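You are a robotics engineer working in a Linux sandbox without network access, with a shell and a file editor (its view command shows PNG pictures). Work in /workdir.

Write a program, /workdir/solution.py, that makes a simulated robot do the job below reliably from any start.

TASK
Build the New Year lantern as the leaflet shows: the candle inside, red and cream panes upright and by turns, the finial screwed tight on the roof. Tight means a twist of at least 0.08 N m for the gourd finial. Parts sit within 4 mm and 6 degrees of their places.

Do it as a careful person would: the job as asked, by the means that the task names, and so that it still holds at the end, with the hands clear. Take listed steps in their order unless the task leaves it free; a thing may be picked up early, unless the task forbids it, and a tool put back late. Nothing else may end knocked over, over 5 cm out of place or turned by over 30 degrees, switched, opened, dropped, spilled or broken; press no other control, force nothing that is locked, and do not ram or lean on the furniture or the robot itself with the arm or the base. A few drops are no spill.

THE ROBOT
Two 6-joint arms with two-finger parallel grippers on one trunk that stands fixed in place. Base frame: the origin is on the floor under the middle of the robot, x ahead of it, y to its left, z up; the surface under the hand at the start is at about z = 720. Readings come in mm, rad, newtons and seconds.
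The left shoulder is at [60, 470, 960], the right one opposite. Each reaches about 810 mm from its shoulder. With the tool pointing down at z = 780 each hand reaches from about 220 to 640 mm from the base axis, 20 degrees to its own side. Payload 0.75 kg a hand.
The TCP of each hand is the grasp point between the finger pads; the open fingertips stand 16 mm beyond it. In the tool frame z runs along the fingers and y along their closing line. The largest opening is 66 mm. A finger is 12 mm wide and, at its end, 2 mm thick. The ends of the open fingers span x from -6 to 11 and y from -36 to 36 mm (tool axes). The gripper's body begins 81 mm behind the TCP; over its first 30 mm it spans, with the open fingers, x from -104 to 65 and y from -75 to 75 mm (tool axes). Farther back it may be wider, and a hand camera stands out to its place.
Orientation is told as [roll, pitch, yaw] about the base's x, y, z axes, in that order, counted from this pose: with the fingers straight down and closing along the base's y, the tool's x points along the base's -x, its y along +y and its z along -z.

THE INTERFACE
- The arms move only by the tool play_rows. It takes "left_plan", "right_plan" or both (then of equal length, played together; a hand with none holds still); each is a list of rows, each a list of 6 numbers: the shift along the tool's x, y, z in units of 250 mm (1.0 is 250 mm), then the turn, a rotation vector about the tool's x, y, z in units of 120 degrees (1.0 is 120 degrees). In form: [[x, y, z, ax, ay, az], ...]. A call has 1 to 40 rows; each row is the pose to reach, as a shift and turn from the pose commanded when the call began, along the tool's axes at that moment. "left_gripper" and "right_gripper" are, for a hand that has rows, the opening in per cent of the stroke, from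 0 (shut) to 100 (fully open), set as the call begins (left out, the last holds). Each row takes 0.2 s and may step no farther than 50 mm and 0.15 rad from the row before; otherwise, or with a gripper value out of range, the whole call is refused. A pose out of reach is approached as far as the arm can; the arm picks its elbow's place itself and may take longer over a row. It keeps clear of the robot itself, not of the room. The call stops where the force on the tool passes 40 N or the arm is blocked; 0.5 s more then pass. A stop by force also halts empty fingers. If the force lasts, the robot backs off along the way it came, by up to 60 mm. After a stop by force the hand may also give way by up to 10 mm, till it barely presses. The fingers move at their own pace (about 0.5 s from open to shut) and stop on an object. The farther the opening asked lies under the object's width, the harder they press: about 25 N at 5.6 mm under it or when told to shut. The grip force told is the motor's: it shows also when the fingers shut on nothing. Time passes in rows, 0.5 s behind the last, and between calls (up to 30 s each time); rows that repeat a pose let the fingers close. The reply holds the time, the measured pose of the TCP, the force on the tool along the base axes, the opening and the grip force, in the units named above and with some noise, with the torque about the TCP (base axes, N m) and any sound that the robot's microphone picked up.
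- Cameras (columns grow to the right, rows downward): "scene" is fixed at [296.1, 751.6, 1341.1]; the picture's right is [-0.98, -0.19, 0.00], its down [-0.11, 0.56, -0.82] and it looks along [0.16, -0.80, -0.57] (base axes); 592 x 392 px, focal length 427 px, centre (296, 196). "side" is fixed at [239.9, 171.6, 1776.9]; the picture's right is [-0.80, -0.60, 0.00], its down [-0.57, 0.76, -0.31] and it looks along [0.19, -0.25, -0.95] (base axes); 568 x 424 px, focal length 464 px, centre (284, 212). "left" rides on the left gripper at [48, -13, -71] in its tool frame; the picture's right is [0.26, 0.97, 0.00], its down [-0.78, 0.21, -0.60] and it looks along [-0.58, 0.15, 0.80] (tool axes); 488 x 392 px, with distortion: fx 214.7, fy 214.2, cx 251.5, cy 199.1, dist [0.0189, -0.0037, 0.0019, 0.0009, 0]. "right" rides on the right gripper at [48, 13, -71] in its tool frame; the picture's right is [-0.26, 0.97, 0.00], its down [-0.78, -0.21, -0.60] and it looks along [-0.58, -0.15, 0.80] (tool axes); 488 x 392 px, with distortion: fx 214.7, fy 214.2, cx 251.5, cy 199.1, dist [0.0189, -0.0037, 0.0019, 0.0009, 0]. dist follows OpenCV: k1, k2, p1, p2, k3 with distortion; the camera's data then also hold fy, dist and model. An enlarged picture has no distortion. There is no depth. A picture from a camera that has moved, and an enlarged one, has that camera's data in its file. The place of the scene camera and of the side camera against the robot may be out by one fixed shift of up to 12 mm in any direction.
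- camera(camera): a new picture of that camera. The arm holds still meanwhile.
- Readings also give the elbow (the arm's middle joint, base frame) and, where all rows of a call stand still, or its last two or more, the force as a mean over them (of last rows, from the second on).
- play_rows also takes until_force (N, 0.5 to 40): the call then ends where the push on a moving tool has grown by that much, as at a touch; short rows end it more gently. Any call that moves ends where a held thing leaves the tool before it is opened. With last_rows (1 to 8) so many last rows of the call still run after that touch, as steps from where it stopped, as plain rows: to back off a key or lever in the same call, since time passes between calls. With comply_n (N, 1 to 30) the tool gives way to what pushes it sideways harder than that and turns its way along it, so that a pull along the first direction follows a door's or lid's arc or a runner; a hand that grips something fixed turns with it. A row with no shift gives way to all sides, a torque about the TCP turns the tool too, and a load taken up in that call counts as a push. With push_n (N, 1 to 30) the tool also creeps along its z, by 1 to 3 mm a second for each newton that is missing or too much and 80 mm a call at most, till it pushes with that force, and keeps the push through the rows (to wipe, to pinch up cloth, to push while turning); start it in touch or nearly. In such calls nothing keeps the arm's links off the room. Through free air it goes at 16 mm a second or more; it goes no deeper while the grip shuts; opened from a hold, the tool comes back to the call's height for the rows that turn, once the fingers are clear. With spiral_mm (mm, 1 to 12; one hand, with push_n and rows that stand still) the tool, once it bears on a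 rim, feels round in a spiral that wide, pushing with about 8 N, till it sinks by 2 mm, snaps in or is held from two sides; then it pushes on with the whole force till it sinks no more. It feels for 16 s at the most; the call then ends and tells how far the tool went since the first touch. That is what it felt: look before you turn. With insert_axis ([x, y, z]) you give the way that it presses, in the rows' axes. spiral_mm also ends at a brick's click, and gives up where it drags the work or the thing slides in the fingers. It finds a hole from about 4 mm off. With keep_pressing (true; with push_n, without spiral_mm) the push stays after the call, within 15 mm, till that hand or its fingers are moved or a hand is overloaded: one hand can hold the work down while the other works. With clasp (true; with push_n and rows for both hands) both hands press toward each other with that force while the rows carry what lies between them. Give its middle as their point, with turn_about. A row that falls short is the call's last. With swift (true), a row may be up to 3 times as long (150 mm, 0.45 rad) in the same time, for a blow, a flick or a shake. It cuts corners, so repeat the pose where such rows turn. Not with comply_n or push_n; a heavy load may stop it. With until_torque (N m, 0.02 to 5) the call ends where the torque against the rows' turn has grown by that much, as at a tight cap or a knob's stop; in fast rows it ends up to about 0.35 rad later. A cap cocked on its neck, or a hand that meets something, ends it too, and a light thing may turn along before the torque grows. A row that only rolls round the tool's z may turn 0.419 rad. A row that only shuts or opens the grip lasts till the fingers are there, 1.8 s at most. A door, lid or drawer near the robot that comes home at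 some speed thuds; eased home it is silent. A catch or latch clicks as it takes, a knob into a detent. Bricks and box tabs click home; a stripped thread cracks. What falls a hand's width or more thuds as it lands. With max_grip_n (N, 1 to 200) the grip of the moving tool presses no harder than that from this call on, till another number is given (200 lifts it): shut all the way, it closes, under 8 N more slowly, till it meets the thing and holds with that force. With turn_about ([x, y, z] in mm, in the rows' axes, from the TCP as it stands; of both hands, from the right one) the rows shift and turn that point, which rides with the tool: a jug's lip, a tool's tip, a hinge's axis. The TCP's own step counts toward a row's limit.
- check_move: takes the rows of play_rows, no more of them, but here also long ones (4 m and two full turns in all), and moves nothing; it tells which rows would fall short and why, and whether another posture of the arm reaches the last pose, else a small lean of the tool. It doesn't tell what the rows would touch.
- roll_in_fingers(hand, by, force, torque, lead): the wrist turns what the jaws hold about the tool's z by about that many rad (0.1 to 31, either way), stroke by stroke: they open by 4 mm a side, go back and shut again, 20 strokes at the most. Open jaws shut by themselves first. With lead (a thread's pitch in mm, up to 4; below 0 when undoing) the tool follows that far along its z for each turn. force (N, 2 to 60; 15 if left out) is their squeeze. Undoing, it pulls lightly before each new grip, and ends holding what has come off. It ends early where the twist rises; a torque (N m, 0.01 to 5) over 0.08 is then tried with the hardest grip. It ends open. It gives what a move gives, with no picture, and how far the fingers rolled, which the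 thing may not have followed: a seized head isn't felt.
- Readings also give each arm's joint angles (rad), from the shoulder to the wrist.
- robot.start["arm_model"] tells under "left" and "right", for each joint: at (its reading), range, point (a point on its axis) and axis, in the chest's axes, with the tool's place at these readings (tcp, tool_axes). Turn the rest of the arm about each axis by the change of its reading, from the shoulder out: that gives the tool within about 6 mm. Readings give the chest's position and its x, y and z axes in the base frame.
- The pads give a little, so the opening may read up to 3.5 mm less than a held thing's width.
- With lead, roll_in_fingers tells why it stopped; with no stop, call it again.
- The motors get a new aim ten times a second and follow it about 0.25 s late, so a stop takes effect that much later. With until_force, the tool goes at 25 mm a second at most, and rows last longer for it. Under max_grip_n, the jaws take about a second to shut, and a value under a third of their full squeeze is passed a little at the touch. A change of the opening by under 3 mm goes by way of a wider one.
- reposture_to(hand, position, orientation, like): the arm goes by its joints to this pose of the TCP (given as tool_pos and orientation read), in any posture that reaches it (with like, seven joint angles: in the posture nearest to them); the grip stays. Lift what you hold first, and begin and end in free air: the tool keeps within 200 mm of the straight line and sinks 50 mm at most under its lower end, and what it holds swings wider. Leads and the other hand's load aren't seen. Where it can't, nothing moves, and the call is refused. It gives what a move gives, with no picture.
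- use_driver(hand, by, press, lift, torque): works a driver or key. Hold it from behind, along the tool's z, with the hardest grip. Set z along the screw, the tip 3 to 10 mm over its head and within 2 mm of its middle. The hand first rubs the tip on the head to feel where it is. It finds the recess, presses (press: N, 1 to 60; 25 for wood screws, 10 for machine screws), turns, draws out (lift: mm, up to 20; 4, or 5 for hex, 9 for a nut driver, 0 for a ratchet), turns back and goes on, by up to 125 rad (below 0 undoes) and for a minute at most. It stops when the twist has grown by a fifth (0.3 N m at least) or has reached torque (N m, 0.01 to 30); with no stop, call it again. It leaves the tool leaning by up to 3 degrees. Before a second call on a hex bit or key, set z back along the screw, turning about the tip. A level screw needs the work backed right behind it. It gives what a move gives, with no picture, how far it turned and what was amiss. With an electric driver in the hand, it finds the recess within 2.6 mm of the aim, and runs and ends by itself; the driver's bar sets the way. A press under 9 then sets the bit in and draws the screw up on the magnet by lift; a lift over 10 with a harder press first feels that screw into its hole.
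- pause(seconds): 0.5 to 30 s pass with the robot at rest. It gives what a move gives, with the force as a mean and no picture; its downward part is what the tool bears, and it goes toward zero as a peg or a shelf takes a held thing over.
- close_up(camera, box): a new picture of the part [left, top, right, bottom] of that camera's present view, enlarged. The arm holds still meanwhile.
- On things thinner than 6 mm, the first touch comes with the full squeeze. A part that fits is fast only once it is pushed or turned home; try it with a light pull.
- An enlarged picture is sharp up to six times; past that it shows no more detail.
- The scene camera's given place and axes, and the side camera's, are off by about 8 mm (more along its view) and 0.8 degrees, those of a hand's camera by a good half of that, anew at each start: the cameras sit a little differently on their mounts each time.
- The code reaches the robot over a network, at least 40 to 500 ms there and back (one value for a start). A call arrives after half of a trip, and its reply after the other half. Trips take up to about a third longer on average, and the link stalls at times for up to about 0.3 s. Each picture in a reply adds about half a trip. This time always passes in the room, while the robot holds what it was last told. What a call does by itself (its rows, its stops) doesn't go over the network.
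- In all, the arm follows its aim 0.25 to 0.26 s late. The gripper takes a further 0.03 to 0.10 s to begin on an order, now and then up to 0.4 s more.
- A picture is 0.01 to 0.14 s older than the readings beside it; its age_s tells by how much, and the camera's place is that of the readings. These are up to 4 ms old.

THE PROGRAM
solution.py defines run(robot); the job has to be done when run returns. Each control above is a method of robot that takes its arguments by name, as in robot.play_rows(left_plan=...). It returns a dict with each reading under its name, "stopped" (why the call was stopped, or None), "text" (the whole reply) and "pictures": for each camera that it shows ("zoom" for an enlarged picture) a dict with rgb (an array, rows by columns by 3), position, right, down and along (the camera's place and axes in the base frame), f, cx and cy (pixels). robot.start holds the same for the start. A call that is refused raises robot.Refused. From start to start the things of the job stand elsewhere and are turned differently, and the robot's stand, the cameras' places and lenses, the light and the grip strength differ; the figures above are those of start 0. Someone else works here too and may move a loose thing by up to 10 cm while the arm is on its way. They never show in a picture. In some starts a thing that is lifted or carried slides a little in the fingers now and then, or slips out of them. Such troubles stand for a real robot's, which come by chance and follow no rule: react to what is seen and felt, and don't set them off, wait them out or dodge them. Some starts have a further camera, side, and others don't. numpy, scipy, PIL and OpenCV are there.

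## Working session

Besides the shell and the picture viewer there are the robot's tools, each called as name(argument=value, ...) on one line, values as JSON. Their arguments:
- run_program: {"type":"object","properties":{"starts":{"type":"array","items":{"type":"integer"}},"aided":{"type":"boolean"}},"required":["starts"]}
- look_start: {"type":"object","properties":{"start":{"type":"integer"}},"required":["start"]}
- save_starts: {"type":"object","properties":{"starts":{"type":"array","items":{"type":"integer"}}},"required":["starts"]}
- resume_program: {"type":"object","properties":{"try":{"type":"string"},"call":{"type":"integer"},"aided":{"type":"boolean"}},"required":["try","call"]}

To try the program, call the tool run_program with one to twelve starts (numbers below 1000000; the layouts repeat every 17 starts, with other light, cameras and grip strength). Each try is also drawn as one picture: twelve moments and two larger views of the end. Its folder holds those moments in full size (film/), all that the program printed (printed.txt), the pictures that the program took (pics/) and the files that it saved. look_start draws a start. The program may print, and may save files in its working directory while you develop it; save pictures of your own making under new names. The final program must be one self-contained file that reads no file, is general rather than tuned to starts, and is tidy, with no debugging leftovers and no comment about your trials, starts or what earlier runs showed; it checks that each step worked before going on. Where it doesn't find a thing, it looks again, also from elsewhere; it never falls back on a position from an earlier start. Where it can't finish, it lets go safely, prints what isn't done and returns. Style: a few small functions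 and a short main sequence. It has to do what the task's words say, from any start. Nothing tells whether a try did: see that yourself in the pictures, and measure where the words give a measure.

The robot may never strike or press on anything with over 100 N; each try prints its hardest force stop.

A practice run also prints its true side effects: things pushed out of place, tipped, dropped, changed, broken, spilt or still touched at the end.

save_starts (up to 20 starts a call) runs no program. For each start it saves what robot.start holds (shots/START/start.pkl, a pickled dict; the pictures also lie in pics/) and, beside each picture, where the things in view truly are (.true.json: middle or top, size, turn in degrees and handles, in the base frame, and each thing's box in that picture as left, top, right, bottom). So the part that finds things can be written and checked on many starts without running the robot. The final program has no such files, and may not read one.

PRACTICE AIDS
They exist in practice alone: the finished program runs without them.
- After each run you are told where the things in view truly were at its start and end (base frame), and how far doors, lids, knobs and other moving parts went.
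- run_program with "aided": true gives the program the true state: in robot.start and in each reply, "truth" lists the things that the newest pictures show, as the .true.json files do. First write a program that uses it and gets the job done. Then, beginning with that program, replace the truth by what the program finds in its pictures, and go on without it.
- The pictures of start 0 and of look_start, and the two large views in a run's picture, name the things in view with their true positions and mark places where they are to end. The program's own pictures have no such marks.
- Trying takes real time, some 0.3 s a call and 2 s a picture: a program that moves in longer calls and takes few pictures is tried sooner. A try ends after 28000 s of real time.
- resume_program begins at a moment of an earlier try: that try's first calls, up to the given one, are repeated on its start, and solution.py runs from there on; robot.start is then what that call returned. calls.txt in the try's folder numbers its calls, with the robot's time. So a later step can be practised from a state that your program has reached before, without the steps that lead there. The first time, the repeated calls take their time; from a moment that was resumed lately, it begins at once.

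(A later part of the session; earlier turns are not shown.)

```bash
cd /workdir && cat src/a_geometry.py src/b_parts.py
```

```text
"""Builds the New Year lantern: candle, posts, red panes, cream panes, crown, roof, finial.

Every part has a wire model that is fitted to enlarged pictures. One Kalman filter holds the
places of the parts together with the errors of the arms and cameras, so each picture both
finds a part and calibrates the hand that looks at it. Lengths are in mm, angles in rad.
"""
from collections import namedtuple
from functools import cached_property, lru_cache

import cv2
import numpy as np
from scipy.spatial import ConvexHull
from scipy.spatial.transform import Rotation

TABLE = 720.0
DEG = np.pi / 180
SIXTH = np.pi / 3
X, Y, Z = np.eye(3)


class Trouble(Exception):
    """A step did not work."""


class Slipped(Trouble):
    """The held thing has left the fingers."""


# ---------------------------------------------------------------- poses

def spin(vector):
    return cv2.Rodrigues(np.asarray(vector, float))[0]


def rotvec(R):
    return Rotation.from_matrix(R).as_rotvec()


def pose(place=(0, 0, 0), R=np.eye(3)):
    T = np.eye(4)
    T[:3, :3], T[:3, 3] = R, place
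    return T


def turned(angle, axis=Z):
    return pose(R=spin(angle * axis))


def inv(T):
    return pose(-T[:3, :3].T @ T[:3, 3], T[:3, :3].T)


def apply(T, points):
    return np.asarray(points, float) @ T[:3, :3].T + T[:3, 3]


def nudge(step):
    return pose(step[:3], spin(step[3:]))


def between(A, B):
    """The shift and turn that lead from pose A to pose B, in A's axes."""
    D = inv(A) @ B
    return np.r_[D[:3, 3], rotvec(D[:3, :3])]


def adjoint(T):
    R = T[:3, :3]
    return np.block([[R, np.cross(T[:3, 3], R.T).T], [np.zeros((3, 3)), R]])


def raised(T, height):
    return pose(height * Z) @ T


def unit(v):
    return v / (np.linalg.norm(v, axis=-1, keepdims=True) + 1e-12)


def length(v):
    return float(np.linalg.norm(v))


def heading(v):
    return float(np.arctan2(v[1], v[0]))


def within(A, B, near):
    return (np.abs(between(A, B)) < near).all()


def apart(A, B):
    """The level distance between two poses."""
    return length((A - B)[:2, 3])


def lean(T):
    return float(np.arccos(np.clip(T[2, 2], -1, 1)))


# ---------------------------------------------------------------- wire models

def circle(radius, z, n=32, at=(0, 0)):
    a = np.arange(n) * 2 * np.pi / n
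    radius *= 1 + 0.65 * (1 - np.cos(np.pi / n)) * (n > 6)
    return np.c_[at[0] + radius * np.cos(a), at[1] + radius * np.sin(a), np.full(n, float(z))]


def lathe(profile, n=32, at=(0, 0)):
    return np.vstack([circle(r, z, n, at) for r, z in profile])


def block(xs, ys, zs):
    return np.array([[x, y, z] for x in xs for y in ys for z in zs], float)


class Shape:
    """Convex solids, which hide what lies behind them, and sample points on their edges.

    A row holds a point, its edge's direction, the normals of the two faces that meet there,
    whether it shows as a crease, the sign of the step in brightness across it, and a weight.
    """

    def __init__(self, step=2.5):
        self.step, self.solids, self.wires, self.rows = step, [], [], np.zeros((0, 15))

    def line(self, a, b, n1, n2, crease=True, sign=0, weight=1.0):
        a, b = np.asarray(a, float), np.asarray(b, float)
        n = max(1, round(length(b - a) / self.step))
        rest = np.r_[unit(b - a), n1, n2, crease, sign, weight * length(b - a) / n / self.step]
        points = a + (np.arange(n)[:, None] + 0.5) / n * (b - a)
        self.rows = np.vstack([self.rows, np.c_[points, np.tile(rest, (n, 1))]])

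    def solid(self, points, keep=lambda a, b: True, **style):
        hull = ConvexHull(points)
        middle = points.mean(0)
        radius = np.linalg.norm(points - middle, axis=1).max()
        self.solids.append((np.unique(hull.equations.round(5), axis=0), middle, radius))
        for i, (corners, neighbours) in enumerate(zip(hull.simplices, hull.neighbors)):
            for k, j in enumerate(neighbours):
                n1, n2 = hull.equations[i, :3], hull.equations[j, :3]
                a, b = points[np.delete(corners, k)]
                if j > i and n1 @ n2 < 0.9999:
                    self.wires.append(np.linspace(a, b, 2 + int(length(b - a) / 6)))
                    if keep and keep(a, b):
                        self.line(a, b, n1, n2, n1 @ n2 < 0.8, **style)

    def mark(self, points, normal=Z, **style):
        """A closed line drawn on a face, anticlockwise; sign 1 is brighter within."""
        for a, b in zip(points, np.roll(points, -1, 0)):
            self.line(a, b, normal, normal, **style)

    @cached_property
    def cloud(self):
        """Points some 6 mm apart on all edges."""
        points = np.vstack(self.wires)
        return points[np.unique(np.round(points / 6), axis=0, return_index=True)[1]]

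    @cached_property
    def ball(self):
        middle = (self.cloud.min(0) + self.cloud.max(0)) / 2
        return middle, np.linalg.norm(self.cloud - middle, axis=1).max() + 4

    def hides(self, points, eye, grow=0.0):
        hidden, rays = np.zeros(len(points), bool), eye - points
        ways = unit(rays)

        def passing(middle, radius):
            arm = middle - points
            return (arm * arm).sum(1) - (arm * ways).sum(1) ** 2 < (radius + 2 * grow + 1) ** 2

        for planes, middle, radius in self.solids if passing(*self.ball).any() else ():
            near = np.flatnonzero(passing(middle, radius) & ~hidden)
            rate = rays[near] @ planes[:, :3].T + 1e-12
            t = -(points[near] @ planes[:, :3].T + planes[:, 3] - grow) / rate
            enter, leave = np.where(rate < 0, t, 0).max(1), np.where(rate >= 0, t, 1).min(1)
            hidden[near] = np.maximum(enter, 0) < np.minimum(leave, 1)
        return hidden

    def gap(self, other, T, far=40.0):
        """About how far the other shape, at pose T in this one's axes, keeps from it; far at most."""
        gap = far
        if length(apply(T, other.ball[0]) - self.ball[0]) < self.ball[1] + other.ball[1] + far:
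            for shape, points in (self, apply(T, other.cloud)), (other, apply(inv(T), self.cloud)):
                for planes, middle, radius in shape.solids:
                    near = points[((points - middle) ** 2).sum(1) < (radius + far) ** 2]
                    gap = (near @ planes[:, :3].T + planes[:, 3]).max(1).min(initial=gap)
        return gap


def above(z):
    return lambda a, b: max(a[2], b[2]) > z


def upright(a, b):
    return abs(a[2] - b[2]) > 0.01


# ---------------------------------------------------------------- the parts and the gripper

SOCKET = 70.0          # from the lantern's axis to a post
SLOT = 60.62           # from the lantern's axis to a pane
PAD = np.array([3.0, 0, 10])   # the middle of the finger pads in the tool's axes


def base_shape():
    s = Shape()
    s.solid(lathe([(86, 13.6), (86, 19.4)], 6))
    for k in range(6):
        corner, side = turned(k * SIXTH), turned((k + 0.5) * SIXTH)
        s.solid(apply(corner, lathe([(8.34, 19.4), (8.34, 38)], 24, (SOCKET, 0))), above(20))
        s.mark(apply(corner, circle(4.11, 38, 16, (SOCKET, 0))), sign=-1, weight=2)
        for wall in (SLOT - 6.89, SLOT + 3.89):
            s.solid(apply(side, block([wall, wall + 3], [-25.1, 25.1], [19.4, 34.44])),
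                    lambda a, b: min(a[2], b[2]) > 20, weight=0.5)
    s.mark(circle(23.22, 26.8), sign=1)
    s.mark(circle(19.75, 26.8), sign=-1)
    return s


def candle_shape():
    s = Shape(2)
    s.solid(lathe([(19, 0), (19, 52.5)]))
    s.solid(lathe([(1.8, 52.5), (4.65, 59.2), (0.6, 73)], 12), upright, weight=2)
    return s


def post_shape():
    s = Shape(2)
    for end in pose(), pose((0, 0, 144), spin(np.pi * X)):
        for profile in [(1.9, 0), (3.76, 4.5), (3.76, 17)], [(6.2, 17), (6.2, 25), (5, 27)]:
            level = apply(end, profile[0][1] * Z)[2]
            s.solid(apply(end, lathe(profile, 16)), lambda a, b: upright(a, b) or abs(a[2] - level) < 0.01)
        s.solid(apply(end, lathe([(5, 27), (6.14, 30), (5.42, 33)], 16)), upright)
    s.solid(lathe([(5.42, 33), (5.42, 111)], 16), upright, weight=0.6)
    return s


def pane_shape(coins):
    s = Shape()
    s.solid(block([-2.5, 2.5], [-24.85, 24.85], [0, 124]))
    for face in (turned(way) @ pose((2.5, 0, 0), np.c_[Y, Z, X]) for way in (0, np.pi)):
        frames = [(21.6, 16, 120, 1)] + [(18.65, 20.4, 116.8, 1), (17.6, 21.5, 115.7, -1)] * coins
        for y, low, high, sign in frames:
            corners = [[-y, low, 0], [y, low, 0], [y, high, 0], [-y, high, 0]]
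            s.mark(apply(face, corners), face[:3, 2], sign=sign, weight=0.6 if coins else 1)
        for radius, z in [(8.7, 95), (12.5, 71.5), (8.7, 48.1)] * coins:
            s.mark(apply(face, circle(radius, 0, 24, (0, z))), face[:3, 2], sign=1)
    return s


def crown_shape():
    s = Shape()
    for k in range(6):
        corner, side = turned(k * SIXTH), turned((k + 0.5) * SIXTH)
        s.solid(apply(corner, lathe([(9.2, 0), (9.2, 18)], 24, (SOCKET, 0))))
        s.mark(apply(corner, circle(5, 18, 16, (SOCKET, 0))), sign=-1, weight=2)
        tab = np.vstack([block([78], [-2.7, 2.7], [3, 12.4]), block([92.2], [-2.7, 2.7], [7.3, 16.7])])
        s.solid(apply(corner, tab), weight=0.4)
        s.solid(apply(side, block([SLOT - 5.9, SLOT + 5.9], [-29, 29], [1.3, 17.8])), lambda a, b: length(a - b) > 20)
    return s


def roof_shape():
    s = Shape()
    tiers = [(88, 13), (57.5, 22.8), (34.7, 35.1), (14, 54.8)]
    s.solid(lathe([(60, 0), (60, 13)], 6), None)
    s.mark(circle(*tiers[0], 6))
    for low, high in zip(tiers, tiers[1:]):
        s.solid(lathe([low, high], 6), None)
        for k in range(6):
            for way in -1, 1:
                rib = apply(turned(k * SIXTH), [[r, 0.77 * way, z + 1] for r, z in (low, high)])
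                s.line(*rib[::way], Z, Z, sign=1, weight=0.5)
    s.solid(lathe([(11.7, 54.8), (11.7, 68.6)], 24), above(56), weight=2)
    s.solid(lathe([(3, 68.6), (3, 80), (2, 81)], 12), above(70), weight=2)
    return s


def finial_shape():
    s = Shape(1.5)
    s.solid(lathe([(12.3, 0), (12.3, 17.7), (6.3, 24.7)], 24))
    s.solid(lathe([(6.3, 24.7), (8.1, 31.5), (1.5, 37.5)], 16), upright)
    return s


@lru_cache(None)
def gripper_shape(opening, camera_side=0):
    """The hand in the tool's axes; with a camera_side (1 or -1), the camera's case too."""
    s = Shape(2)
    for way in -1, 1:
        def finger(points):
            return (points + [0, opening / 2, 0]) * [1, way, 1]
        wedge = np.vstack([block([-1.8, 8.2], [-0.1, 1.55], [15.45]), block([-22.2, 18.6], [5.75, 27], [-39.4])])
        s.solid(finger(wedge), above(0), sign=-1)
        knuckle = [block([-22, 22], [6, 28], [-39.4]), block([-27, 33], [7, 30], [-47, -66]), block([-24, 24], [9, 40], [-95])]
        s.solid(finger(np.vstack(knuckle)), None)
    s.solid(np.vstack([block([-26, 22], [-75, 75], [-81, -105]), block([-35, 30], [-25, 25], [-81, -215])]), None)
    s.solid(block([-104, -35], [-23, 23], [-88, -132]), None)
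    if camera_side:
        s.solid(block([30, 65], [2 * camera_side, 26 * camera_side], [-68, -94]), None)
    return s


def solid_shape(points):
    s = Shape()
    s.solid(points, None)
    return s
```

```bash
cd /workdir && cat src/g_moves.py
```

```text
# ---------------------------------------------------------------- getting about

LIMB = solid_shape(lathe([(40, -20), (40, FORE)], 8))


class Cell(Scene):
    """Moves the arms so that they keep clear of the things and of each other."""

    def bodies(self, arm, T, opening=None):
        q = arm.joints(T)
        forearm = arm.links.stand.T @ pose(forward(q)[2][2], spin(q[0] * Z) @ spin((q[1] + q[2]) * Y))
        return [(arm.shape(opening), T), (LIMB, forearm)]

    def clearance(self, arm, T, opening=None, ignore=None, loaded=False):
        other = self.other(arm)
        own = self.bodies(arm, T, opening) + ([(arm.held.shape, T @ arm.held.T)] if loaded and arm.held else [])
        rest = [(t.shape, t.pose, 0) for t in self.things if t.found and t is not arm.held and t is not ignore]
        rest += [(shape, P, 15) for shape, P in self.bodies(other, other.pose)] + [(TRUNK, pose(), 8)]
        gap = min(shape.gap(obstacle, inv(S) @ P) - margin for shape, S in own for obstacle, P, margin in rest)
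        if loaded:
            gap = min([gap] + [apply(S, shape.cloud)[:, 2].min() - TABLE - 20 for shape, S in own])
        return gap

    def choose(self, arm, poses, rise=0.0, opening=None, ignore=None, room=15.0, extra=0.0):
        """The cost and index of the easiest of these tool poses that keeps clear, also when raised."""
        costs = [max(arm.strain(T), arm.strain(raised(T, rise))) for T in poses]
        costs, best = np.array(costs) + extra, (np.inf, None)
        for i in np.argsort(costs):
            if costs[i] >= best[0]:
                break
            gap = self.clearance(arm, poses[i], opening, ignore)
            cost = costs[i] + 1.5 * max(1 - gap / room, 0)
            if gap > room / 8 and cost < best[0]:
                best = cost, i
        return best

    def home(self, arm):
        return arm.radial(np.array([300, 380 * arm.sign, 1030.0]), 25 * DEG)

    def routes(self, arm, A, B):
        top, home = max(A[2, 3], B[2, 3]), self.home(arm)
        yield arm.arc(A, B)
        for via in [], [home]:
            for rise in 0, 35, 70, 110, 160:
                vias = [raised(A, top + rise - A[2, 3])] + via + [raised(B, top + rise - B[2, 3])]
                for k in 0, -1:
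                    while arm.strain(vias[k]) > 2.0 and vias[k][2, 3] > (A, B)[k][2, 3] + 10:
                        vias[k] = raised(vias[k], -10)
                legs = [arm.arc(a, b) for a, b in zip(vias, vias[1:])]
                yield arm.line(A, vias[0]) + sum(legs, []) + arm.line(vias[-1], B)

    def room_on(self, arm, path, opening, least):
        """The least clearance on a path, checked the more often the tighter it is; it gives up under least."""
        room, last, stride = np.inf, arm.pose, 6
        for T in (arm.tool(q) for a, b in zip(path, path[1:]) for q in np.linspace(a, b, 7)[1:]):
            gone = between(last, T)
            if room > least and length(gone[:3]) + 150 * length(gone[3:]) > stride:
                gap = self.clearance(arm, T, opening, loaded=True)
                room, last, stride = min(room, gap), T, max(gap - 14, 5)
        return room

    def route(self, arm, B, opening):
        """The first route to B that has room, or the roomiest."""
        A, best = arm.pose, (-np.inf, None)
        wide = max(arm.width, opening or 0)
        wanted = min(17, *(self.clearance(arm, T, wide, loaded=True) - 3 for T in (A, B)))
        for path in self.routes(arm, A, B):
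            best = max(best, (self.room_on(arm, path, wide, best[0]), path), key=lambda route: route[0])
            if best[0] >= wanted:
                break
        if best[0] < min(wanted, 2):
            raise Trouble('no free way for the %s arm' % arm.side)
        return best[1]

    def travel(self, arm, B, opening=None):
        """Goes to B through free air; after a stop it rises a little and sets out anew."""
        for _ in range(3):
            stopped = arm.follow(self.route(arm, B, opening), opening)
            if arm.held:
                self.loosen(arm, 2)
            if not stopped:
                return
            arm.glide(raised(arm.pose, 25))
        raise Trouble('the %s arm was stopped on its way' % arm.side)

    def withdraw(self):
        for arm in self.arms:
            if not within(self.home(arm), arm.pose, doubt(20, 6)):
                self.travel(arm, self.home(arm))

    def loosen(self, arm, amount):
        """Allows for a held thing having slid in the fingers."""
        arm.held.blur(amount * doubt([1.0, 0.12, 1.0], [0.25, 1.5, 0.4]), pose(PAD))

    def vantage(self, arm, point, distance, tilt=30, turn=0):
        """The tool's pose that shows a point just beyond the fingertips; angles in degrees."""
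        T = arm.radial(point, tilt * DEG, turn * DEG)
        return T @ pose(-apply(arm.camera.T, distance * unit(np.array([0, -0.45, 1]))))

    def view(self, arm, point, distance, tilt=30, turn=0, room=30.0):
        """Goes to look at a point, as nearly as it can from this distance and direction; tells whether it could."""
        ways = [(d, t, a) for d in (0, 30, 60, 100) for t in (0, -12, 12, 24) for a in (0, -20, 20, -40, 40)]
        poses = [self.vantage(arm, point, distance + d, tilt + t, turn + a) for d, t, a in ways]
        _, i = self.choose(arm, poses, 0, 66, room=room, extra=np.abs(ways) @ [0.006, 0.015, 0.01])
        if i is not None:
            self.travel(arm, poses[i], 66)
        return i is not None
```

```bash
cd /workdir && cat src/h_job.py src/i_run.py
```

```text
# ---------------------------------------------------------------- taking and setting down

LOOKOUTS = {'base': [(450, 0, 740), (330, 0, 740)],
            'candle': [(590, 300, 730), (540, 200, 730), (620, 400, 730)],
            'post': [(450, 290, 790), (450, 210, 790), (450, 390, 790)],
            'red pane': [(470, -315, 780), (470, -240, 780), (470, -400, 780)],
            'roof': [(600, -340, 750), (620, -220, 750)],
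            'finial': [(660, 220, 730), (660, 100, 730), (680, 340, 730)]}
LOOKOUTS.update({'crown': LOOKOUTS['candle'], 'cream pane': LOOKOUTS['red pane']})
Plan = namedtuple('Plan', 'cost arm grasp goal')


def clear_of(thing, G):
    """How far to rise from grasp G till the fingertips are well over the thing."""
    return thing.shape.cloud[:, 2].max() + 25 - apply(G, PAD)[2]


class Hands(Cell):
    """Takes things and sets them in, steering by what the cameras see."""

    def find(self, arm, kinds, points=()):
        """Looks round, from one direction after another, till no thing of these kinds is missing."""
        for tilt, turn in (25, 0), (25, 30), (25, -30), (8, 0):
            for point in [*points, *LOOKOUTS[kinds[0].name]]:
                if self.missing(*kinds) and self.view(arm, np.array(point, float), 340, tilt, turn):
                    self.search(arm, kinds)
        if self.missing(*kinds):
            raise Trouble('the %s was not found' % self.missing(*kinds)[0].kind.name)

    def find_again(self, arm, thing):
        """Looks for a thing that is not where it was expected."""
        thing.found = False
        self.find(arm, [thing.kind], [(*thing.pose[:2, 3], TABLE + 30)])

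    def spot(self, arm, thing):
        """Whether a look finds a thing where it was last seen, or a little off; if not, it is sought."""
        for amount, askew in (1, thing.kind.askew / 2), (5, 3 * bool(thing.rack)):
            thing.blur(doubt([amount, amount, 0.2], [askew, askew, amount * (thing.kind.turns < ROUND)]))
            if self.look(arm, thing):
                return True
        self.find_again(arm, thing)
        return False

    def attempt(self, action, arm, thing, *details):
        """Tells whether an action with a thing worked; finds the thing again if it slips out."""
        try:
            return action(arm, thing, *details)
        except Slipped:
            arm.held = None
            thing.hang(None)
            self.find_again(arm, thing)
            return False

    def persist(self, action, arm, thing, *details):
        if not any(self.attempt(action, arm, thing, *details) for _ in range(7)):
            raise Trouble('the %s could not be put in its place' % thing.kind.name)

    def settle(self, arm, target, near, tries=4, free=True):
        """Brings the hand, or what it holds, near a pose, going by the readings."""
        moving = arm.held or arm.hand
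        for attempt in range(tries):
            if within(target, moving.pose, near * (1 + attempt / 8)) or arm.glide(target @ inv(moving.pose) @ arm.pose, free=free):
                break

    def steer(self, arm, host, target, watch, near):
        """Settles and looks by turns, till a look confirms the pose in the host's axes."""
        for attempt in range(5):
            self.settle(arm, host.pose @ target, near * (1 + attempt / 8 if attempt else 3))
            if not watch():
                return False
            if within(host.pose @ target, (arm.held or arm.hand).pose, near * (1.2 + attempt / 6)):
                return True
        return False

    def plan_grasp(self, arm, thing, grasps, goals, rise):
        """The easiest grasp, in the thing's axes, that also lets it be set down at one of the goals."""
        best, opening = Plan(np.inf, arm, None, None), thing.kind.opening
        for G in grasps:
            ways = [S @ G for S in thing.alike()]
            camera_low = max(TABLE + 60 - (thing.pose @ G @ arm.camera.T)[2, 3], 0) / 15
            cost, i = self.choose(arm, [thing.pose @ way for way in ways], 50, opening, thing, extra=camera_low)
            if cost < best.cost:
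                ends = [goal @ way for goal in goals for way in ways]
                more, j = self.choose(arm, ends, rise, opening, thing)
                if cost + more < best.cost:
                    best = Plan(cost + more, arm, ways[i], ends[j] @ inv(ways[i]))
        return best

    def take(self, arm, thing, plan, lift=45.0):
        """Tells whether the thing hangs in the fingers; if not, they are open and clear of it."""
        if plan.cost == np.inf:
            raise Trouble('the %s is out of reach' % thing.kind.name)
        self.travel(arm, thing.pose @ raised(plan.grasp, clear_of(thing, plan.grasp)), thing.kind.opening)
        if not self.spot(arm, thing):
            return False
        if self.steer(arm, thing, plan.grasp, lambda: self.look(arm, thing), doubt([1.5, 1.0, 1.5], 1.5)):
            arm.grip(0)
            if any(abs(arm.width + 1 - width) < 3 for width in thing.kind.widths) and self.lift(arm, thing, plan.grasp, lift):
                return True
        self.let_go(arm, thing)
        return False

    def lift(self, arm, thing, G, height):
        """Lifts the thing between the shut fingers and sees how it lies in them."""
        if thing.parent is None:
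            thing.origin = thing.pose
        thing.put(arm.hand, inv(G), doubt(0.15, 0.2))
        arm.held, thing.rack = thing, None
        self.loosen(arm, 1.5)
        arm.glide(raised(arm.pose, height))
        if self.see_held(arm):
            return True
        arm.glide(raised(arm.pose, -height), free=False)
        return False

    def see_held(self, arm):
        """Whether a look finds the held thing, also if it has slid far."""
        if self.look(arm, arm.held):
            return True
        self.loosen(arm, 6)
        return bool(self.look(arm, arm.held))

    def let_go(self, arm, thing):
        if arm.held:
            arm.held = None
            thing.hang(None)
        arm.grip(thing.kind.opening)
        arm.glide(raised(arm.pose, clear_of(thing, inv(thing.pose) @ arm.pose)))

    def set_down(self, arm, place):
        thing = arm.held
        arm.glide(raised(place, -1.5) @ inv(thing.T), 4, free=False)
        self.let_go(arm, thing)
        thing.expect(place, 3, 2 * (thing.kind.turns < ROUND))

    def put_back(self, arm):
        """Returns the held thing to where it was taken."""
        thing = arm.held
        self.travel(arm, raised(thing.origin, 45) @ inv(thing.T))
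        self.see_held(arm)
        self.settle(arm, raised(thing.origin, 25), doubt([0.8, 0.8, 3], 1.0))
        self.set_down(arm, thing.origin)
        thing.rack = thing.kind.rack

    def plan_shift(self, arm, thing, grasps, spot, extra):
        """The easiest way to stand a thing at another spot on the table."""
        goals = [pose((*spot[:2], TABLE)) @ turned(yaw * DEG) for yaw in range(0, 360 // thing.kind.turns, 15)]
        plan = self.plan_grasp(arm, thing, grasps, goals, 40)
        return plan._replace(cost=plan.cost + extra)

    def stand(self, arm, thing):
        """Sets the held thing down where it hangs, and sees that it stands there."""
        self.see_held(arm)
        self.set_down(arm, pose((*thing.pose[:2, 3], TABLE)) @ turned(heading(thing.pose[:, 0])))
        self.view(arm, thing.pose[:3, 3], 280)
        self.spot(arm, thing)

    def slide(self, arm, thing, plan):
        """Moves a thing in a straight line, just over the table."""
        if self.take(arm, thing, plan, 3):
            arm.glide(raised(plan.goal, 3) @ inv(thing.T), 16)
            self.stand(arm, thing)

    def carry(self, arm, thing, plan):
        if self.take(arm, thing, plan, 90):
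            self.travel(arm, raised(plan.goal, 40) @ inv(thing.T))
            self.stand(arm, thing)

    def watch(self, arm, host, in_doubt=False):
        """Finds the held thing and its host with both cameras; in doubt, the other hand's goes first."""
        for again in in_doubt, True, True:
            eyes = [self.other(arm), arm] if again else [arm, self.other(arm)]
            seen = [t for eye in eyes for t in self.look(eye, arm.held, host, wide=eye is not arm)]
            if arm.held not in seen:
                self.loosen(arm, 5)
            elif host not in seen:
                self.base.blur(doubt([6, 6, 0], [0, 0, 3]))
            else:
                return True
        raise Trouble('the %s is not where it should be' % (host if arm.held in seen else arm.held).kind.name)

    def bring(self, arm, host, seat):
        """Carries the held thing to just over its seat; gives the seat, turned as suits the arm."""
        thing, (depth, _, rise) = arm.held, WAY_IN[arm.held.kind.name]
        seats = [seat @ S for S in thing.alike()]
        _, i = self.choose(arm, [host.pose @ S @ inv(thing.T) for S in seats], rise, thing.kind.opening)
        if i is None:
            raise Trouble('the place for the %s is out of reach' % thing.kind.name)
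        self.travel(arm, host.pose @ raised(seats[i], rise) @ inv(thing.T))
        self.watch(arm, host)
        if rise > depth + 15:
            self.settle(arm, host.pose @ raised(seats[i], rise - 3), doubt([2.0, 2.0, 5], 1.5))
            arm.glide(host.pose @ raised(seats[i], depth + 10) @ inv(thing.T))
        return seats[i]

    def set_in(self, arm, host, seat):
        """Lowers the held thing into its seat, till it stands on the floor of it."""
        depth, slack, _ = WAY_IN[arm.held.kind.name]
        for _ in range(4):
            self.steer(arm, host, raised(seat, depth + 4), lambda: self.watch(arm, host), doubt([slack / 2] * 2 + [2.5], 1.0))
            if self.lower(arm, host, seat, depth):
                return self.settle(arm, host.pose @ raised(seat, -1), doubt([1.2, 1.2, 2], 1.5), 2, free=False)
            arm.glide(host.pose @ raised(seat, depth + 12) @ inv(arm.held.T))
            self.loosen(arm, 2)
            host.blur(doubt([0.5, 0.5, 0], [0, 0, 0.3]))
            self.watch(arm, host, in_doubt=True)
        raise Trouble('the %s does not go in' % arm.held.kind.name)

    def lower(self, arm, host, seat, depth):
        """Goes down in stages for as long as the held thing follows; tells whether it got home."""
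        for height in [depth - 7] * (depth > 10) + [-1]:
            arm.glide(host.pose @ raised(seat, height) @ inv(arm.held.T), 4, free=False)
            if between(host.pose @ seat, arm.held.pose)[2] > max(height, 0) + 3.5:
                return False
        return True

    def inspect(self, arm, thing, host):
        """Whether either camera finds a thing in its seat."""
        thing.put(host, thing.seat, doubt([0.7, 0.7, 1.0], [1.5, 1.5, 0.7]))
        self.base.blur(doubt([0.3, 0.3, 0], [0, 0, 0.2]))
        return thing in self.look(arm, thing, host) + self.look(self.other(arm), thing, host, wide=True)

    def straighten(self, arm, pane, G):
        """Opens the fingers from grasp G on a pane in its slot and, while it leans, nudges it upright with one."""
        arm.grip(7.5)
        arm.grip(pane.kind.opening)
        for _ in range(4):
            seen = self.inspect(arm, pane, self.base)
            foot, slant = between(pane.seat, pane.T)[[0, 4]]
            if not seen or abs(slant) < 1.3 * DEG:
                return
            for shift in -np.sign(slant) * (arm.width / 2 - 2.5), 0:
                arm.glide(self.base.pose @ pane.seat @ pose((foot + shift) * X) @ G, 3)

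    def leave(self, arm, thing, host, seat):
        """Lets go of a thing in its seat; tells whether it is seen to sit well there."""
        arm.held, thing.seat, thing.tries, G = None, seat, thing.tries + 1, inv(thing.T)
        thing.hang(host)
        if thing in self.all(RED, CREAM):
            self.straighten(arm, thing, G)
        self.let_go(arm, thing)
        return self.inspect(arm, thing, host) and thing.sits()


# ---------------------------------------------------------------- the steps

SITE = pose((290, -72, TABLE))   # where both arms reach all round the lantern
STROKE = 2.7                     # how far the wrist may roll either way
HOME = 69.8                      # the finial's height in the roof's axes when it is screwed down
TIGHT = 0.12                     # N m, beyond the wrist's own friction


class Job(Hands):
    def __init__(self, robot):
        super().__init__(robot)
        self.base, self.candle, self.crown, self.roof, self.finial = self.all(BASE, CANDLE, CROWN, ROOF, FINIAL)

    def get_ready(self):
        """Calibrates each hand on its fingers and on the base, and finds the parts."""
        for arm in self.arms:
            arm.anchor()
            self.look_at_fingers(arm)
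        for arm in self.right, self.left:
            self.travel(arm, self.home(arm))
        trays = {self.right: [[RED, CREAM], [ROOF]], self.left: [[POST], [CANDLE, CROWN]]}
        for arm in self.right, self.left:
            self.travel(arm, arm.radial(np.array([300, 160 * arm.sign, 1000.0]), 22 * DEG))
            self.look(arm, self.base) if self.base.found else self.search(arm, [BASE])
            self.find(arm, [BASE])
            for distance, tilt, turn in (330, 45, -25), (300, 20, 30):
                self.view(arm, self.base.pose[:3, 3], distance, tilt, turn)
                self.look(arm, self.base)
            for kinds in trays[arm]:
                self.find(arm, kinds)
            self.withdraw()

    def strain_on_way(self, plan):
        if plan.cost == np.inf:
            return np.inf
        return max(strain(q) for q in plan.arm.line(self.base.pose @ plan.grasp, plan.goal @ plan.grasp))

    def draw_base_near(self):
        """Slides the base to the site; from far out, in stages and with the nearer arm."""
        for _ in range(8):
            if apart(self.base.pose, SITE) < 15:
                return
            self.withdraw()
            start, way = self.base.pose[:3, 3], (SITE - self.base.pose)[:3, 3]
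            plans = [self.plan_shift(arm, self.base, BASE.grasps, start + share * way, 6 * (1 - share) + (arm is self.left))
                     for arm in self.arms for share in (1, 0.6, 0.35, 0.2)]
            plan = min(plans, key=lambda plan: plan.cost + 0.2 * self.strain_on_way(plan))
            self.attempt(self.slide, plan.arm, self.base, plan)
        raise Trouble('the base could not be drawn near')

    def observe(self, arm, height):
        if not self.view(arm, self.base.pose[:3, 3] + height * Z, 360, 48):
            raise Trouble('there is no place to watch from')

    def fit_in(self, arm, thing, host, seat):
        rise = WAY_IN[thing.kind.name].rise
        if not thing.done and self.take(arm, thing, self.plan_grasp(arm, thing, thing.kind.grasps, [host.pose @ seat], rise)):
            place = self.bring(arm, host, seat)
            self.set_in(arm, host, place)
            thing.done = self.leave(arm, thing, host, place)
        return thing.done

    def fill(self, arm, kind, seats):
        """Fits the parts of a kind into the base: the seats far from the arm first, and the parts near the base."""
        for seat in sorted(seats, key=lambda seat: -apart(self.base.pose @ seat, arm.shoulder)):
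            there = [t for t in self.all(kind) if apart(t.pose, self.base.pose @ seat) < 15]
            waiting = sorted((t for t in self.all(kind) if not t.done), key=lambda t: 2 * t.pose[0, 3] + abs(t.pose[1, 3]))
            self.persist(self.fit_in, arm, (there + waiting)[0], self.base, seat)

    def put_candle(self):
        self.observe(self.right, 40)
        self.persist(self.fit_in, self.left, self.candle, self.base, pose(20.2 * Z))

    def put_posts(self):
        self.fill(self.left, POST, [turned(k * SIXTH) @ pose((SOCKET, 0, 21)) for k in range(6)])

    def put_panes(self):
        self.observe(self.left, 70)
        slots = [turned((k + 0.5) * SIXTH) @ pose((SLOT, 0, 20)) for k in range(6)]
        self.fill(self.right, RED, slots[::2])
        self.fill(self.right, CREAM, slots[1::2])

    def put_crown(self):
        self.observe(self.right, 130)
        self.persist(self.fit_in, self.left, self.crown, self.base, pose(148 * Z))

    def put_roof(self):
        self.observe(self.left, 150)
        self.persist(self.fit_in, self.right, self.roof, self.crown, pose(9 * Z))

    def from_above(self, spot):
        """How hard it is for the right hand to take the finial from straight above at a spot."""
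        return self.choose(self.right, [pose(spot) @ S @ FROM_ABOVE[0] for S in self.finial.alike()], 50, FINIAL.opening, self.finial)[0]

    def fetch_finial(self):
        """Brings the finial to where the right hand can take it from straight above."""
        self.travel(self.right, self.home(self.right))
        self.find(self.left, [FINIAL])
        spots = [self.base.pose[:3, 3] + spin(a * DEG * Z) @ (r * X) for r in (168, 183) for a in (-14, -7, 0, 7)]
        for _ in range(7):
            self.withdraw()
            if self.from_above(self.finial.pose[:3, 3]) < 4:
                return
            plans = [self.plan_shift(self.left, self.finial, grasps, spot, extra + self.from_above(spot))
                     for grasps, extra in ((FINIAL.grasps, 0), (BY_THE_KNOB, 2)) for spot in spots]
            self.attempt(self.carry, self.left, self.finial, min(plans, key=lambda plan: plan.cost))
        raise Trouble('the finial could not be fetched')

    def start_finial(self, arm, finial):
        """Sets the finial on the stud and gives it its first turn."""
        seat = pose(77 * Z)
        if not self.take(arm, finial, self.plan_grasp(arm, finial, FROM_ABOVE, [self.roof.pose @ seat], 20)):
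            return False
        seat = self.bring(arm, self.roof, seat)
        self.steer(arm, self.roof, raised(seat, 7), lambda: self.watch(arm, self.roof), doubt([0.6, 0.6, 2], 0.7))
        arm.glide(self.roof.pose @ raised(seat, -3) @ inv(finial.T), 3, free=False)
        arm.held = None
        finial.put(self.roof, raised(seat, -1), doubt([0.5, 0.5, 1.5], 1.0))
        arm.roll(STROKE - arm.links.read[5], until_torque=0.1)
        return self.finial_height(arm) < seat[2, 3]

    def finial_height(self, arm):
        """Opens the fingers and sees how high the finial sits on the roof."""
        arm.grip(36)
        for amount in 1, 3, 8:
            self.finial.blur(doubt([0.2, 0.2, 1], [0.3, 0.3, 0]))
            self.roof.blur(doubt([0.3, 0.3, 0.1], [0.1, 0.1, 1.5]))
            self.base.blur(amount * doubt([0.7, 0.7, 0], [0, 0, 1.5]))
            seen = self.look(self.other(arm), self.finial, self.roof, self.crown, wide=True) + self.look(arm, self.finial, self.roof)
            if self.finial in seen and self.roof in seen:
                return self.finial.T[2, 3]
        arm.glide(raised(arm.pose, 50))
        raise Slipped('the finial is not on the roof')

    def wind_back(self, arm):
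        """Turns the open hand back for a new stroke and centres it on the finial."""
        arm.roll(-STROKE - arm.links.read[5])
        turn = turned(heading((inv(self.roof.pose) @ arm.pose)[:3, 1]) - np.pi / 2)
        self.settle(arm, self.roof.pose @ raised(turn @ FROM_ABOVE[0], self.finial.T[2, 3]), doubt([0.8, 0.8, 2], 0.7))

    def screw_down(self, arm, finial):
        """Turns the finial stroke by stroke till it is home, and on till the twist shows that it is tight."""
        for _ in range(16):
            low = finial.T[2, 3] < HOME + 1.4
            self.wind_back(arm)
            idle = arm.twist(5 if low else 1)
            arm.grip(0)
            arm.roll(STROKE - arm.links.read[5], 0.15 if low else 0.4, until_torque=0.06)
            tight = low and any(arm.twist(3) - idle > TIGHT for _ in range(16) if arm.links.read[5] < STROKE - 0.1)
            if self.finial_height(arm) < HOME + 0.7 and tight:
                return True
        return False

    def put_finial(self):
        self.observe(self.left, 200)
        self.persist(self.start_finial, self.right, self.finial)
        tight = self.attempt(self.screw_down, self.right, self.finial)
        self.let_go(self.right, self.finial)
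        if not tight:
            raise Trouble('the finial does not get tight')
        if not (self.roof.sits() and self.crown.sits()):
            raise Trouble('the roof has shifted')

    def carry_out(self, step):
        """Tells whether a step worked; if not, it says why and empties the hands."""
        try:
            step()
            return True
        except (Trouble, self.robot.Refused) as trouble:
            print('%s: %s' % (step.__name__, trouble))
        for arm in (arm for arm in self.arms if arm.held):
            thing = arm.held
            try:
                self.put_back(arm)
            except (Trouble, self.robot.Refused):
                arm.held = None
                thing.hang(None)
                arm.glide(raised(arm.pose, TABLE - thing.pose[2, 3]), until_force=15)
                self.let_go(arm, thing)
        return False


def run(robot):
    job = Job(robot)
    steps = [job.get_ready, job.draw_base_near, job.put_candle, job.put_posts, job.put_panes,
             job.put_crown, job.put_roof, job.fetch_finial, job.put_finial]
    while steps and (job.carry_out(steps[0]) or job.carry_out(steps[0])):
        steps.pop(0)
    job.carry_out(job.withdraw)
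    print('Not done: ' + ', '.join(step.__name__ for step in steps) if steps else 'The lantern is built.')
```

```bash
cd /workdir && cat src/e_arm.py src/d_world.py
```

```text
# ---------------------------------------------------------------- the arms

UPPER, FORE, HAND = 305.9, 300.0, 200.0
DOWN = turned(np.pi, Y)


def forward(q):
    """The tool's pose in the shoulder's axes, and each joint's axis and a point on it."""
    R, point, axes, points = np.eye(3), np.zeros(3), [], []
    for angle, axis, link in zip(q, (Z, Y, Y, Z, Y, Z), (0, UPPER, FORE, 0, HAND, 0)):
        axes.append(R @ axis)
        points.append(point)
        R = R @ spin(angle * axis)
        point = point + link * R[:, 2]
    return pose(point, R), np.array(axes), np.array(points)


def inverse(T):
    """The joint angles, elbow up, for a tool pose in the shoulder's axes."""
    wrist = T[:3, 3] - HAND * T[:3, 2]
    bend = np.arccos(np.clip((wrist @ wrist - UPPER ** 2 - FORE ** 2) / (2 * UPPER * FORE), -1, 1))
    rise = np.arctan2(length(wrist[:2]), wrist[2]) - np.arctan2(FORE * np.sin(bend), UPPER + FORE * np.cos(bend))
    M = (spin(heading(wrist) * Z) @ spin((rise + bend) * Y)).T @ T[:3, :3]
    way = 1 if M[0, 2] >= 0 else -1
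    return np.array([heading(wrist), rise, bend, np.arctan2(way * M[1, 2], way * M[0, 2]),
                     way * np.arccos(np.clip(M[2, 2], -1, 1)), np.arctan2(way * M[2, 1], -way * M[2, 0])])


def strain(q):
    """0 for an easy posture, growing toward the limits of the joints, infinite beyond them."""
    if not (q[1] < 1.41 and 0.25 < q[2] < 2.6 and abs(q[3]) < 1.3 and 0.13 < q[4] < 2.08 and abs(q[5]) < 2.7):
        return np.inf
    near_limits = np.maximum([q[1] - 1.28, 0.85 - q[2], 0.5 - q[2], 0.5 - q[4], 0.25 - q[4]], 0) @ [20, 4, 10, 2, 8]
    return near_limits + 0.2 * (abs(q[3]) + abs(q[5]))


def camera_pose(picture):
    axes = np.c_[picture['right'], picture['down'], picture['along']]
    return pose(picture['position'], Rotation.from_matrix(axes).as_matrix())


def eased(n):
    t = np.arange(1, n + 1) / n
    return t * t * (3 - 2 * t)


class Links:
    """The arm from shoulder to tool, with the errors of its joints: offsets, and sag under its weight."""

    def __init__(self, known, stand):
        self.stand, self.slot = stand, known.enrol(self, 12)
        self.errors, self.read = np.zeros(12), np.zeros(6)
        known.P[self.slot, self.slot] = np.diag(np.repeat([0.03, 0.008], 6) ** 2)

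    def absorb(self, step):
        self.errors += step

    @staticmethod
    def load(q):
        T, axes, points = forward(q)
        return -np.cross(axes, apply(T, -130 * Z) - points)[:, 2] / [400, 400, 300, 70, 70, 70]

    def true(self, read):
        return read + self.errors[:6] + self.errors[6:] * self.load(read)

    def reading(self, q):
        return q - self.errors[:6] - self.errors[6:] * self.load(q - self.errors[:6])

    def locate(self):
        (S, J), (T, axes, points) = self.stand.locate(), forward(self.true(self.read))
        joints = np.vstack([(np.cross(axes, T[:3, 3] - points) @ T[:3, :3]).T, (axes @ T[:3, :3]).T])
        J = adjoint(inv(T)) @ J
        J[:, self.slot] = np.c_[joints, joints * self.load(self.read)]
        return S @ T, J

    @property
    def pose(self):
        return self.stand.pose @ forward(self.true(self.read))[0]


class Arm:
    """Brings the true tool to a pose, leading each soft joint by what its friction holds it back."""
    SLOP = doubt(0.45, 0.12)
    HEAVY = np.array([0, 1, 1, 0, 0, 0])
    SAG, PLAY = np.array([[0, 20.2, 7.2, 3.3, 3.3, 0], [2.3, 16.5, 6.5, 2.6, 3.5, 2.5]]) / 1e3

    def __init__(self, robot, known, side):
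        self.robot, self.known, self.side, self.held = robot, known, side, None
        self.sign = 1 if side == 'left' else -1
        self.shoulder = pose(robot.start['chest position'] + np.array(robot.start['arm_model'][side]['point'][1]))
        self.links = Links(known, Frame(known, None, self.shoulder, doubt(1.0, 0.2)))
        self.hand = Frame(known, self.links, pose(), self.SLOP)
        self.note(robot.start)
        self.camera = Frame(known, self.hand, inv(self.told) @ camera_pose(robot.start['pictures'][side]), doubt(4.0, 0.5))
        self.sag, self.play, self.command = self.SAG, self.PLAY, self.told

    def note(self, reply):
        """Takes in the readings; the slop wanders the more, the farther the tool has gone."""
        self.reply, self.width, before = reply, reply[self.side + '_grip_width'], self.links.pose
        turn = Rotation.from_euler('xyz', reply[self.side + '_orientation']).as_matrix()
        self.told = pose(reply[self.side + '_tool_pos'], turn) @ DOWN
        self.links.read = inverse(inv(self.shoulder) @ self.told)
        gone = between(before, self.links.pose)
        keep = np.exp(-(length(gone[:3]) + 200 * length(gone[3:])) / 250)
        self.hand.T = nudge(keep * between(pose(), self.hand.T))
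        self.known.P[self.hand.slot] *= keep
        self.known.P[:, self.hand.slot] *= keep
        self.hand.blur(self.SLOP * np.sqrt(1 - keep ** 2))

    @property
    def pose(self):
        return self.hand.pose

    def joints(self, T):
        return inverse(inv(self.links.stand.T) @ T @ inv(self.hand.T))

    def tool(self, q):
        return self.links.stand.T @ forward(q)[0] @ self.hand.T

    def strain(self, T):
        return strain(self.links.reading(self.joints(T)))

    def radial(self, point, tilt=0.0, turn=0.0):
        """The tool at a point, its fingers leaning away from the shoulder by tilt."""
        return pose(point) @ turned(heading(point - self.shoulder[:3, 3]) + turn) @ turned(np.pi - tilt, Y)

    def shape(self, opening=None, case=True):
        return gripper_shape(round(self.width if opening is None else opening), -self.sign * case)

    def anchor(self):
        """Makes the commanded pose known again, which rows count from."""
        self.command = self.shoulder @ forward(self.links.read - self.sag * Links.load(self.links.read))[0]
        angles = Rotation.from_matrix((self.command @ inv(DOWN))[:3, :3]).as_euler('xyz')
        try:
            self.note(self.robot.reposture_to(hand=self.side, position=self.command[:3, 3].tolist(), orientation=angles.tolist(),
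                                              like=list(self.reply[self.side + '_joint angles'])))
        except self.robot.Refused:
            self.command = self.told

    def play_rows(self, rows, **options):
        """Plays rows in mm and rad; tells whether the arm stopped short."""
        width, plan = self.width, (np.array(rows) / np.repeat([250, 120 * DEG], 3)).tolist()
        self.note(self.robot.play_rows(**{self.side + '_plan': plan}, **options))
        self.command, text = self.command @ nudge(rows[-1]), self.reply['text']
        stopped = bool(self.reply['stopped']) or 'hand out of reach' in text
        if stopped:
            self.anchor()
        if self.held and (self.width < 0.6 * width - 1 or 'left the tool' in text):
            raise Slipped('the %s slipped out' % self.held.kind.name)
        return stopped

    def send(self, commands, opening=None, **options):
        """Goes through these commanded poses; tells whether the arm stopped short."""
        steps, last = [], self.command
        for T in commands:
            gone = between(last, T)
            n = 1 + int(max(length(gone[:3]) / 46, length(gone[3:]) / 0.14))
            steps += [last @ nudge(gone * (i + 1) / n) for i in range(n)]
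            last = T
        if opening is not None:
            options[self.side + '_gripper'] = float(np.clip(opening / 0.66, 0, 100))
        while steps:
            rows = [between(self.command, T) for T in steps[:40]]
            rows = rows[:next((i for i, row in enumerate(rows) if length(row[3:]) > 2.8), 40)]
            if self.play_rows(rows, **options):
                return True
            steps = steps[len(rows):]
        return False

    def follow(self, path, opening=None, free=True, **options):
        """Goes through these true joint angles, one a row. In free air it learns the joints' lag.

        A joint is led while it moves and let go at the end, or it would creep on.
        """
        last, way, commands = self.links.read, np.zeros(6), []
        for q in path:
            q, load = self.links.reading(q), Links.load(q)
            moving = np.abs(q - last) > 5e-4
            way, last = np.where(moving, np.sign(q - last), way), np.where(moving, q, last)
            rest = q - self.sag * load
            commands.append(rest + way * self.play * np.where(self.HEAVY, load, 1))
        commands += [commands[-1], rest]
        stopped = self.send([self.shoulder @ forward(q)[0] for q in commands], opening, **options)
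        if free and not stopped:
            miss = 0.1 * np.clip(self.links.read - q, -0.005, 0.005) * abs(way) * self.HEAVY
            self.sag = np.clip(self.sag + miss, 0.7 * self.SAG, 1.3 * self.SAG)
            self.play = np.clip(self.play - way * miss, 0.7 * self.PLAY, 1.3 * self.PLAY)
        return stopped

    def line(self, A, B, step=25.0):
        gone = between(A, B)
        n = 2 + int(1.5 * max(length(gone[:3]), 300 * length(gone[3:])) / step)
        return [self.joints(A @ nudge(gone * t)) for t in eased(n)]

    def arc(self, A, B, step=40.0):
        a, b = self.joints(A), self.joints(B)
        n = 2 + int(1.5 * np.abs((b - a) * [550, 550, 400, 250, 300, 300]).max() / step)
        return [a + (b - a) * t for t in eased(n)]

    def glide(self, T, step=10.0, **options):
        return self.follow(self.line(self.pose, T, step), **options)

    def roll(self, angle, step=0.4, **options):
        """Turns the wrist alone."""
        turns = np.linspace(0, angle, 2 + int(abs(angle) / step))[1:]
        self.play_rows(np.outer(turns, [0, 0, 0, 0, 0, 1]), **options)

    def twist(self, steps):
        """Rolls on in small steps; gives the mean torque read after them."""
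        readings = []
        for _ in range(steps):
            self.roll(0.04)
            readings.append(self.reply[self.side + '_wrist_torque'][2])
        return np.mean(readings)

    def grip(self, opening, **options):
        return self.send([self.command] * 3, opening, **options)

    def picture(self, box=(0, 0, 488, 392)):
        return View(self.robot.close_up(camera=self.side, box=[int(v) for v in box])['pictures']['zoom'])


# ---------------------------------------------------------------- what is known, and how well

def doubt(shift, turn):
    """Standard deviations of a pose, from mm and degrees (one number or three of each)."""
    return np.r_[np.ones(3) * shift, np.ones(3) * turn * DEG]


class Filter:
    """A Kalman filter over the small errors of all frames."""
    SIZE = 162

    def __init__(self):
        self.P, self.frames, self.used = np.zeros((self.SIZE, self.SIZE)), [], 0

    def enrol(self, frame, size):
        self.frames.append(frame)
        self.used += size
        return slice(self.used - size, self.used)

    def relate(self, a, b):
        """Frame b's pose in a's axes, how it depends on the errors, and its covariance."""
        (Ta, Ja), (Tb, Jb) = locate(a), locate(b)
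        T = inv(Ta) @ Tb
        J = Jb - adjoint(inv(T)) @ Ja
        return T, J, J @ self.P @ J.T

    def correct(self, a, b, found, info, noise):
        """Takes in that b was fitted at this pose in a's axes."""
        T, J, spread = self.relate(a, b)
        spread, gain = spread + noise, self.P @ J.T
        miss = between(T, found)
        self.absorb(gain @ np.linalg.solve(spread, miss))
        rest = between(self.relate(a, b)[0], found) - noise @ np.linalg.solve(spread, miss)
        self.absorb(gain @ np.linalg.solve(spread, rest))
        self.P -= gain @ np.linalg.solve(np.eye(6) + info @ spread, info) @ gain.T
        self.P = (self.P + self.P.T) / 2

    def absorb(self, step):
        for frame in self.frames:
            frame.absorb(step[frame.slot])


def locate(frame):
    """A frame's pose in the base frame (None is that frame itself), and how it depends on the errors."""
    return frame.locate() if frame else (pose(), np.zeros((6, Filter.SIZE)))


class Frame:
    """A pose T in the axes of a parent frame (of the robot's base, if it has none)."""

    def __init__(self, known, parent, T, sigmas):
        self.known, self.slot = known, known.enrol(self, 6)
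        self.put(parent, T, sigmas)

    def put(self, parent, T, sigmas, pivot=None):
        """Forgets all about the frame and sets it anew."""
        self.parent, self.T = parent, T
        self.known.P[self.slot] = self.known.P[:, self.slot] = 0
        self.blur(sigmas, pivot)

    def blur(self, sigmas, pivot=None):
        """Adds doubt, about the frame itself or a pivot given in the parent's axes."""
        A = adjoint(inv(self.T) @ (self.T if pivot is None else pivot)) * sigmas
        self.known.P[self.slot, self.slot] += A @ A.T

    def hang(self, parent):
        """Changes the parent and keeps what is known."""
        self.T, J, _ = self.known.relate(parent, self)
        self.parent, P = parent, self.known.P
        P[self.slot] = J @ P
        P[:, self.slot] = P @ J.T

    def absorb(self, step):
        self.T = self.T @ nudge(step)

    def locate(self):
        T, J = locate(self.parent)
        J = adjoint(inv(self.T)) @ J
        J[:, self.slot] += np.eye(6)
        return T @ self.T, J

    @property
    def pose(self):
        return self.parent.pose @ self.T if self.parent else self.T
```

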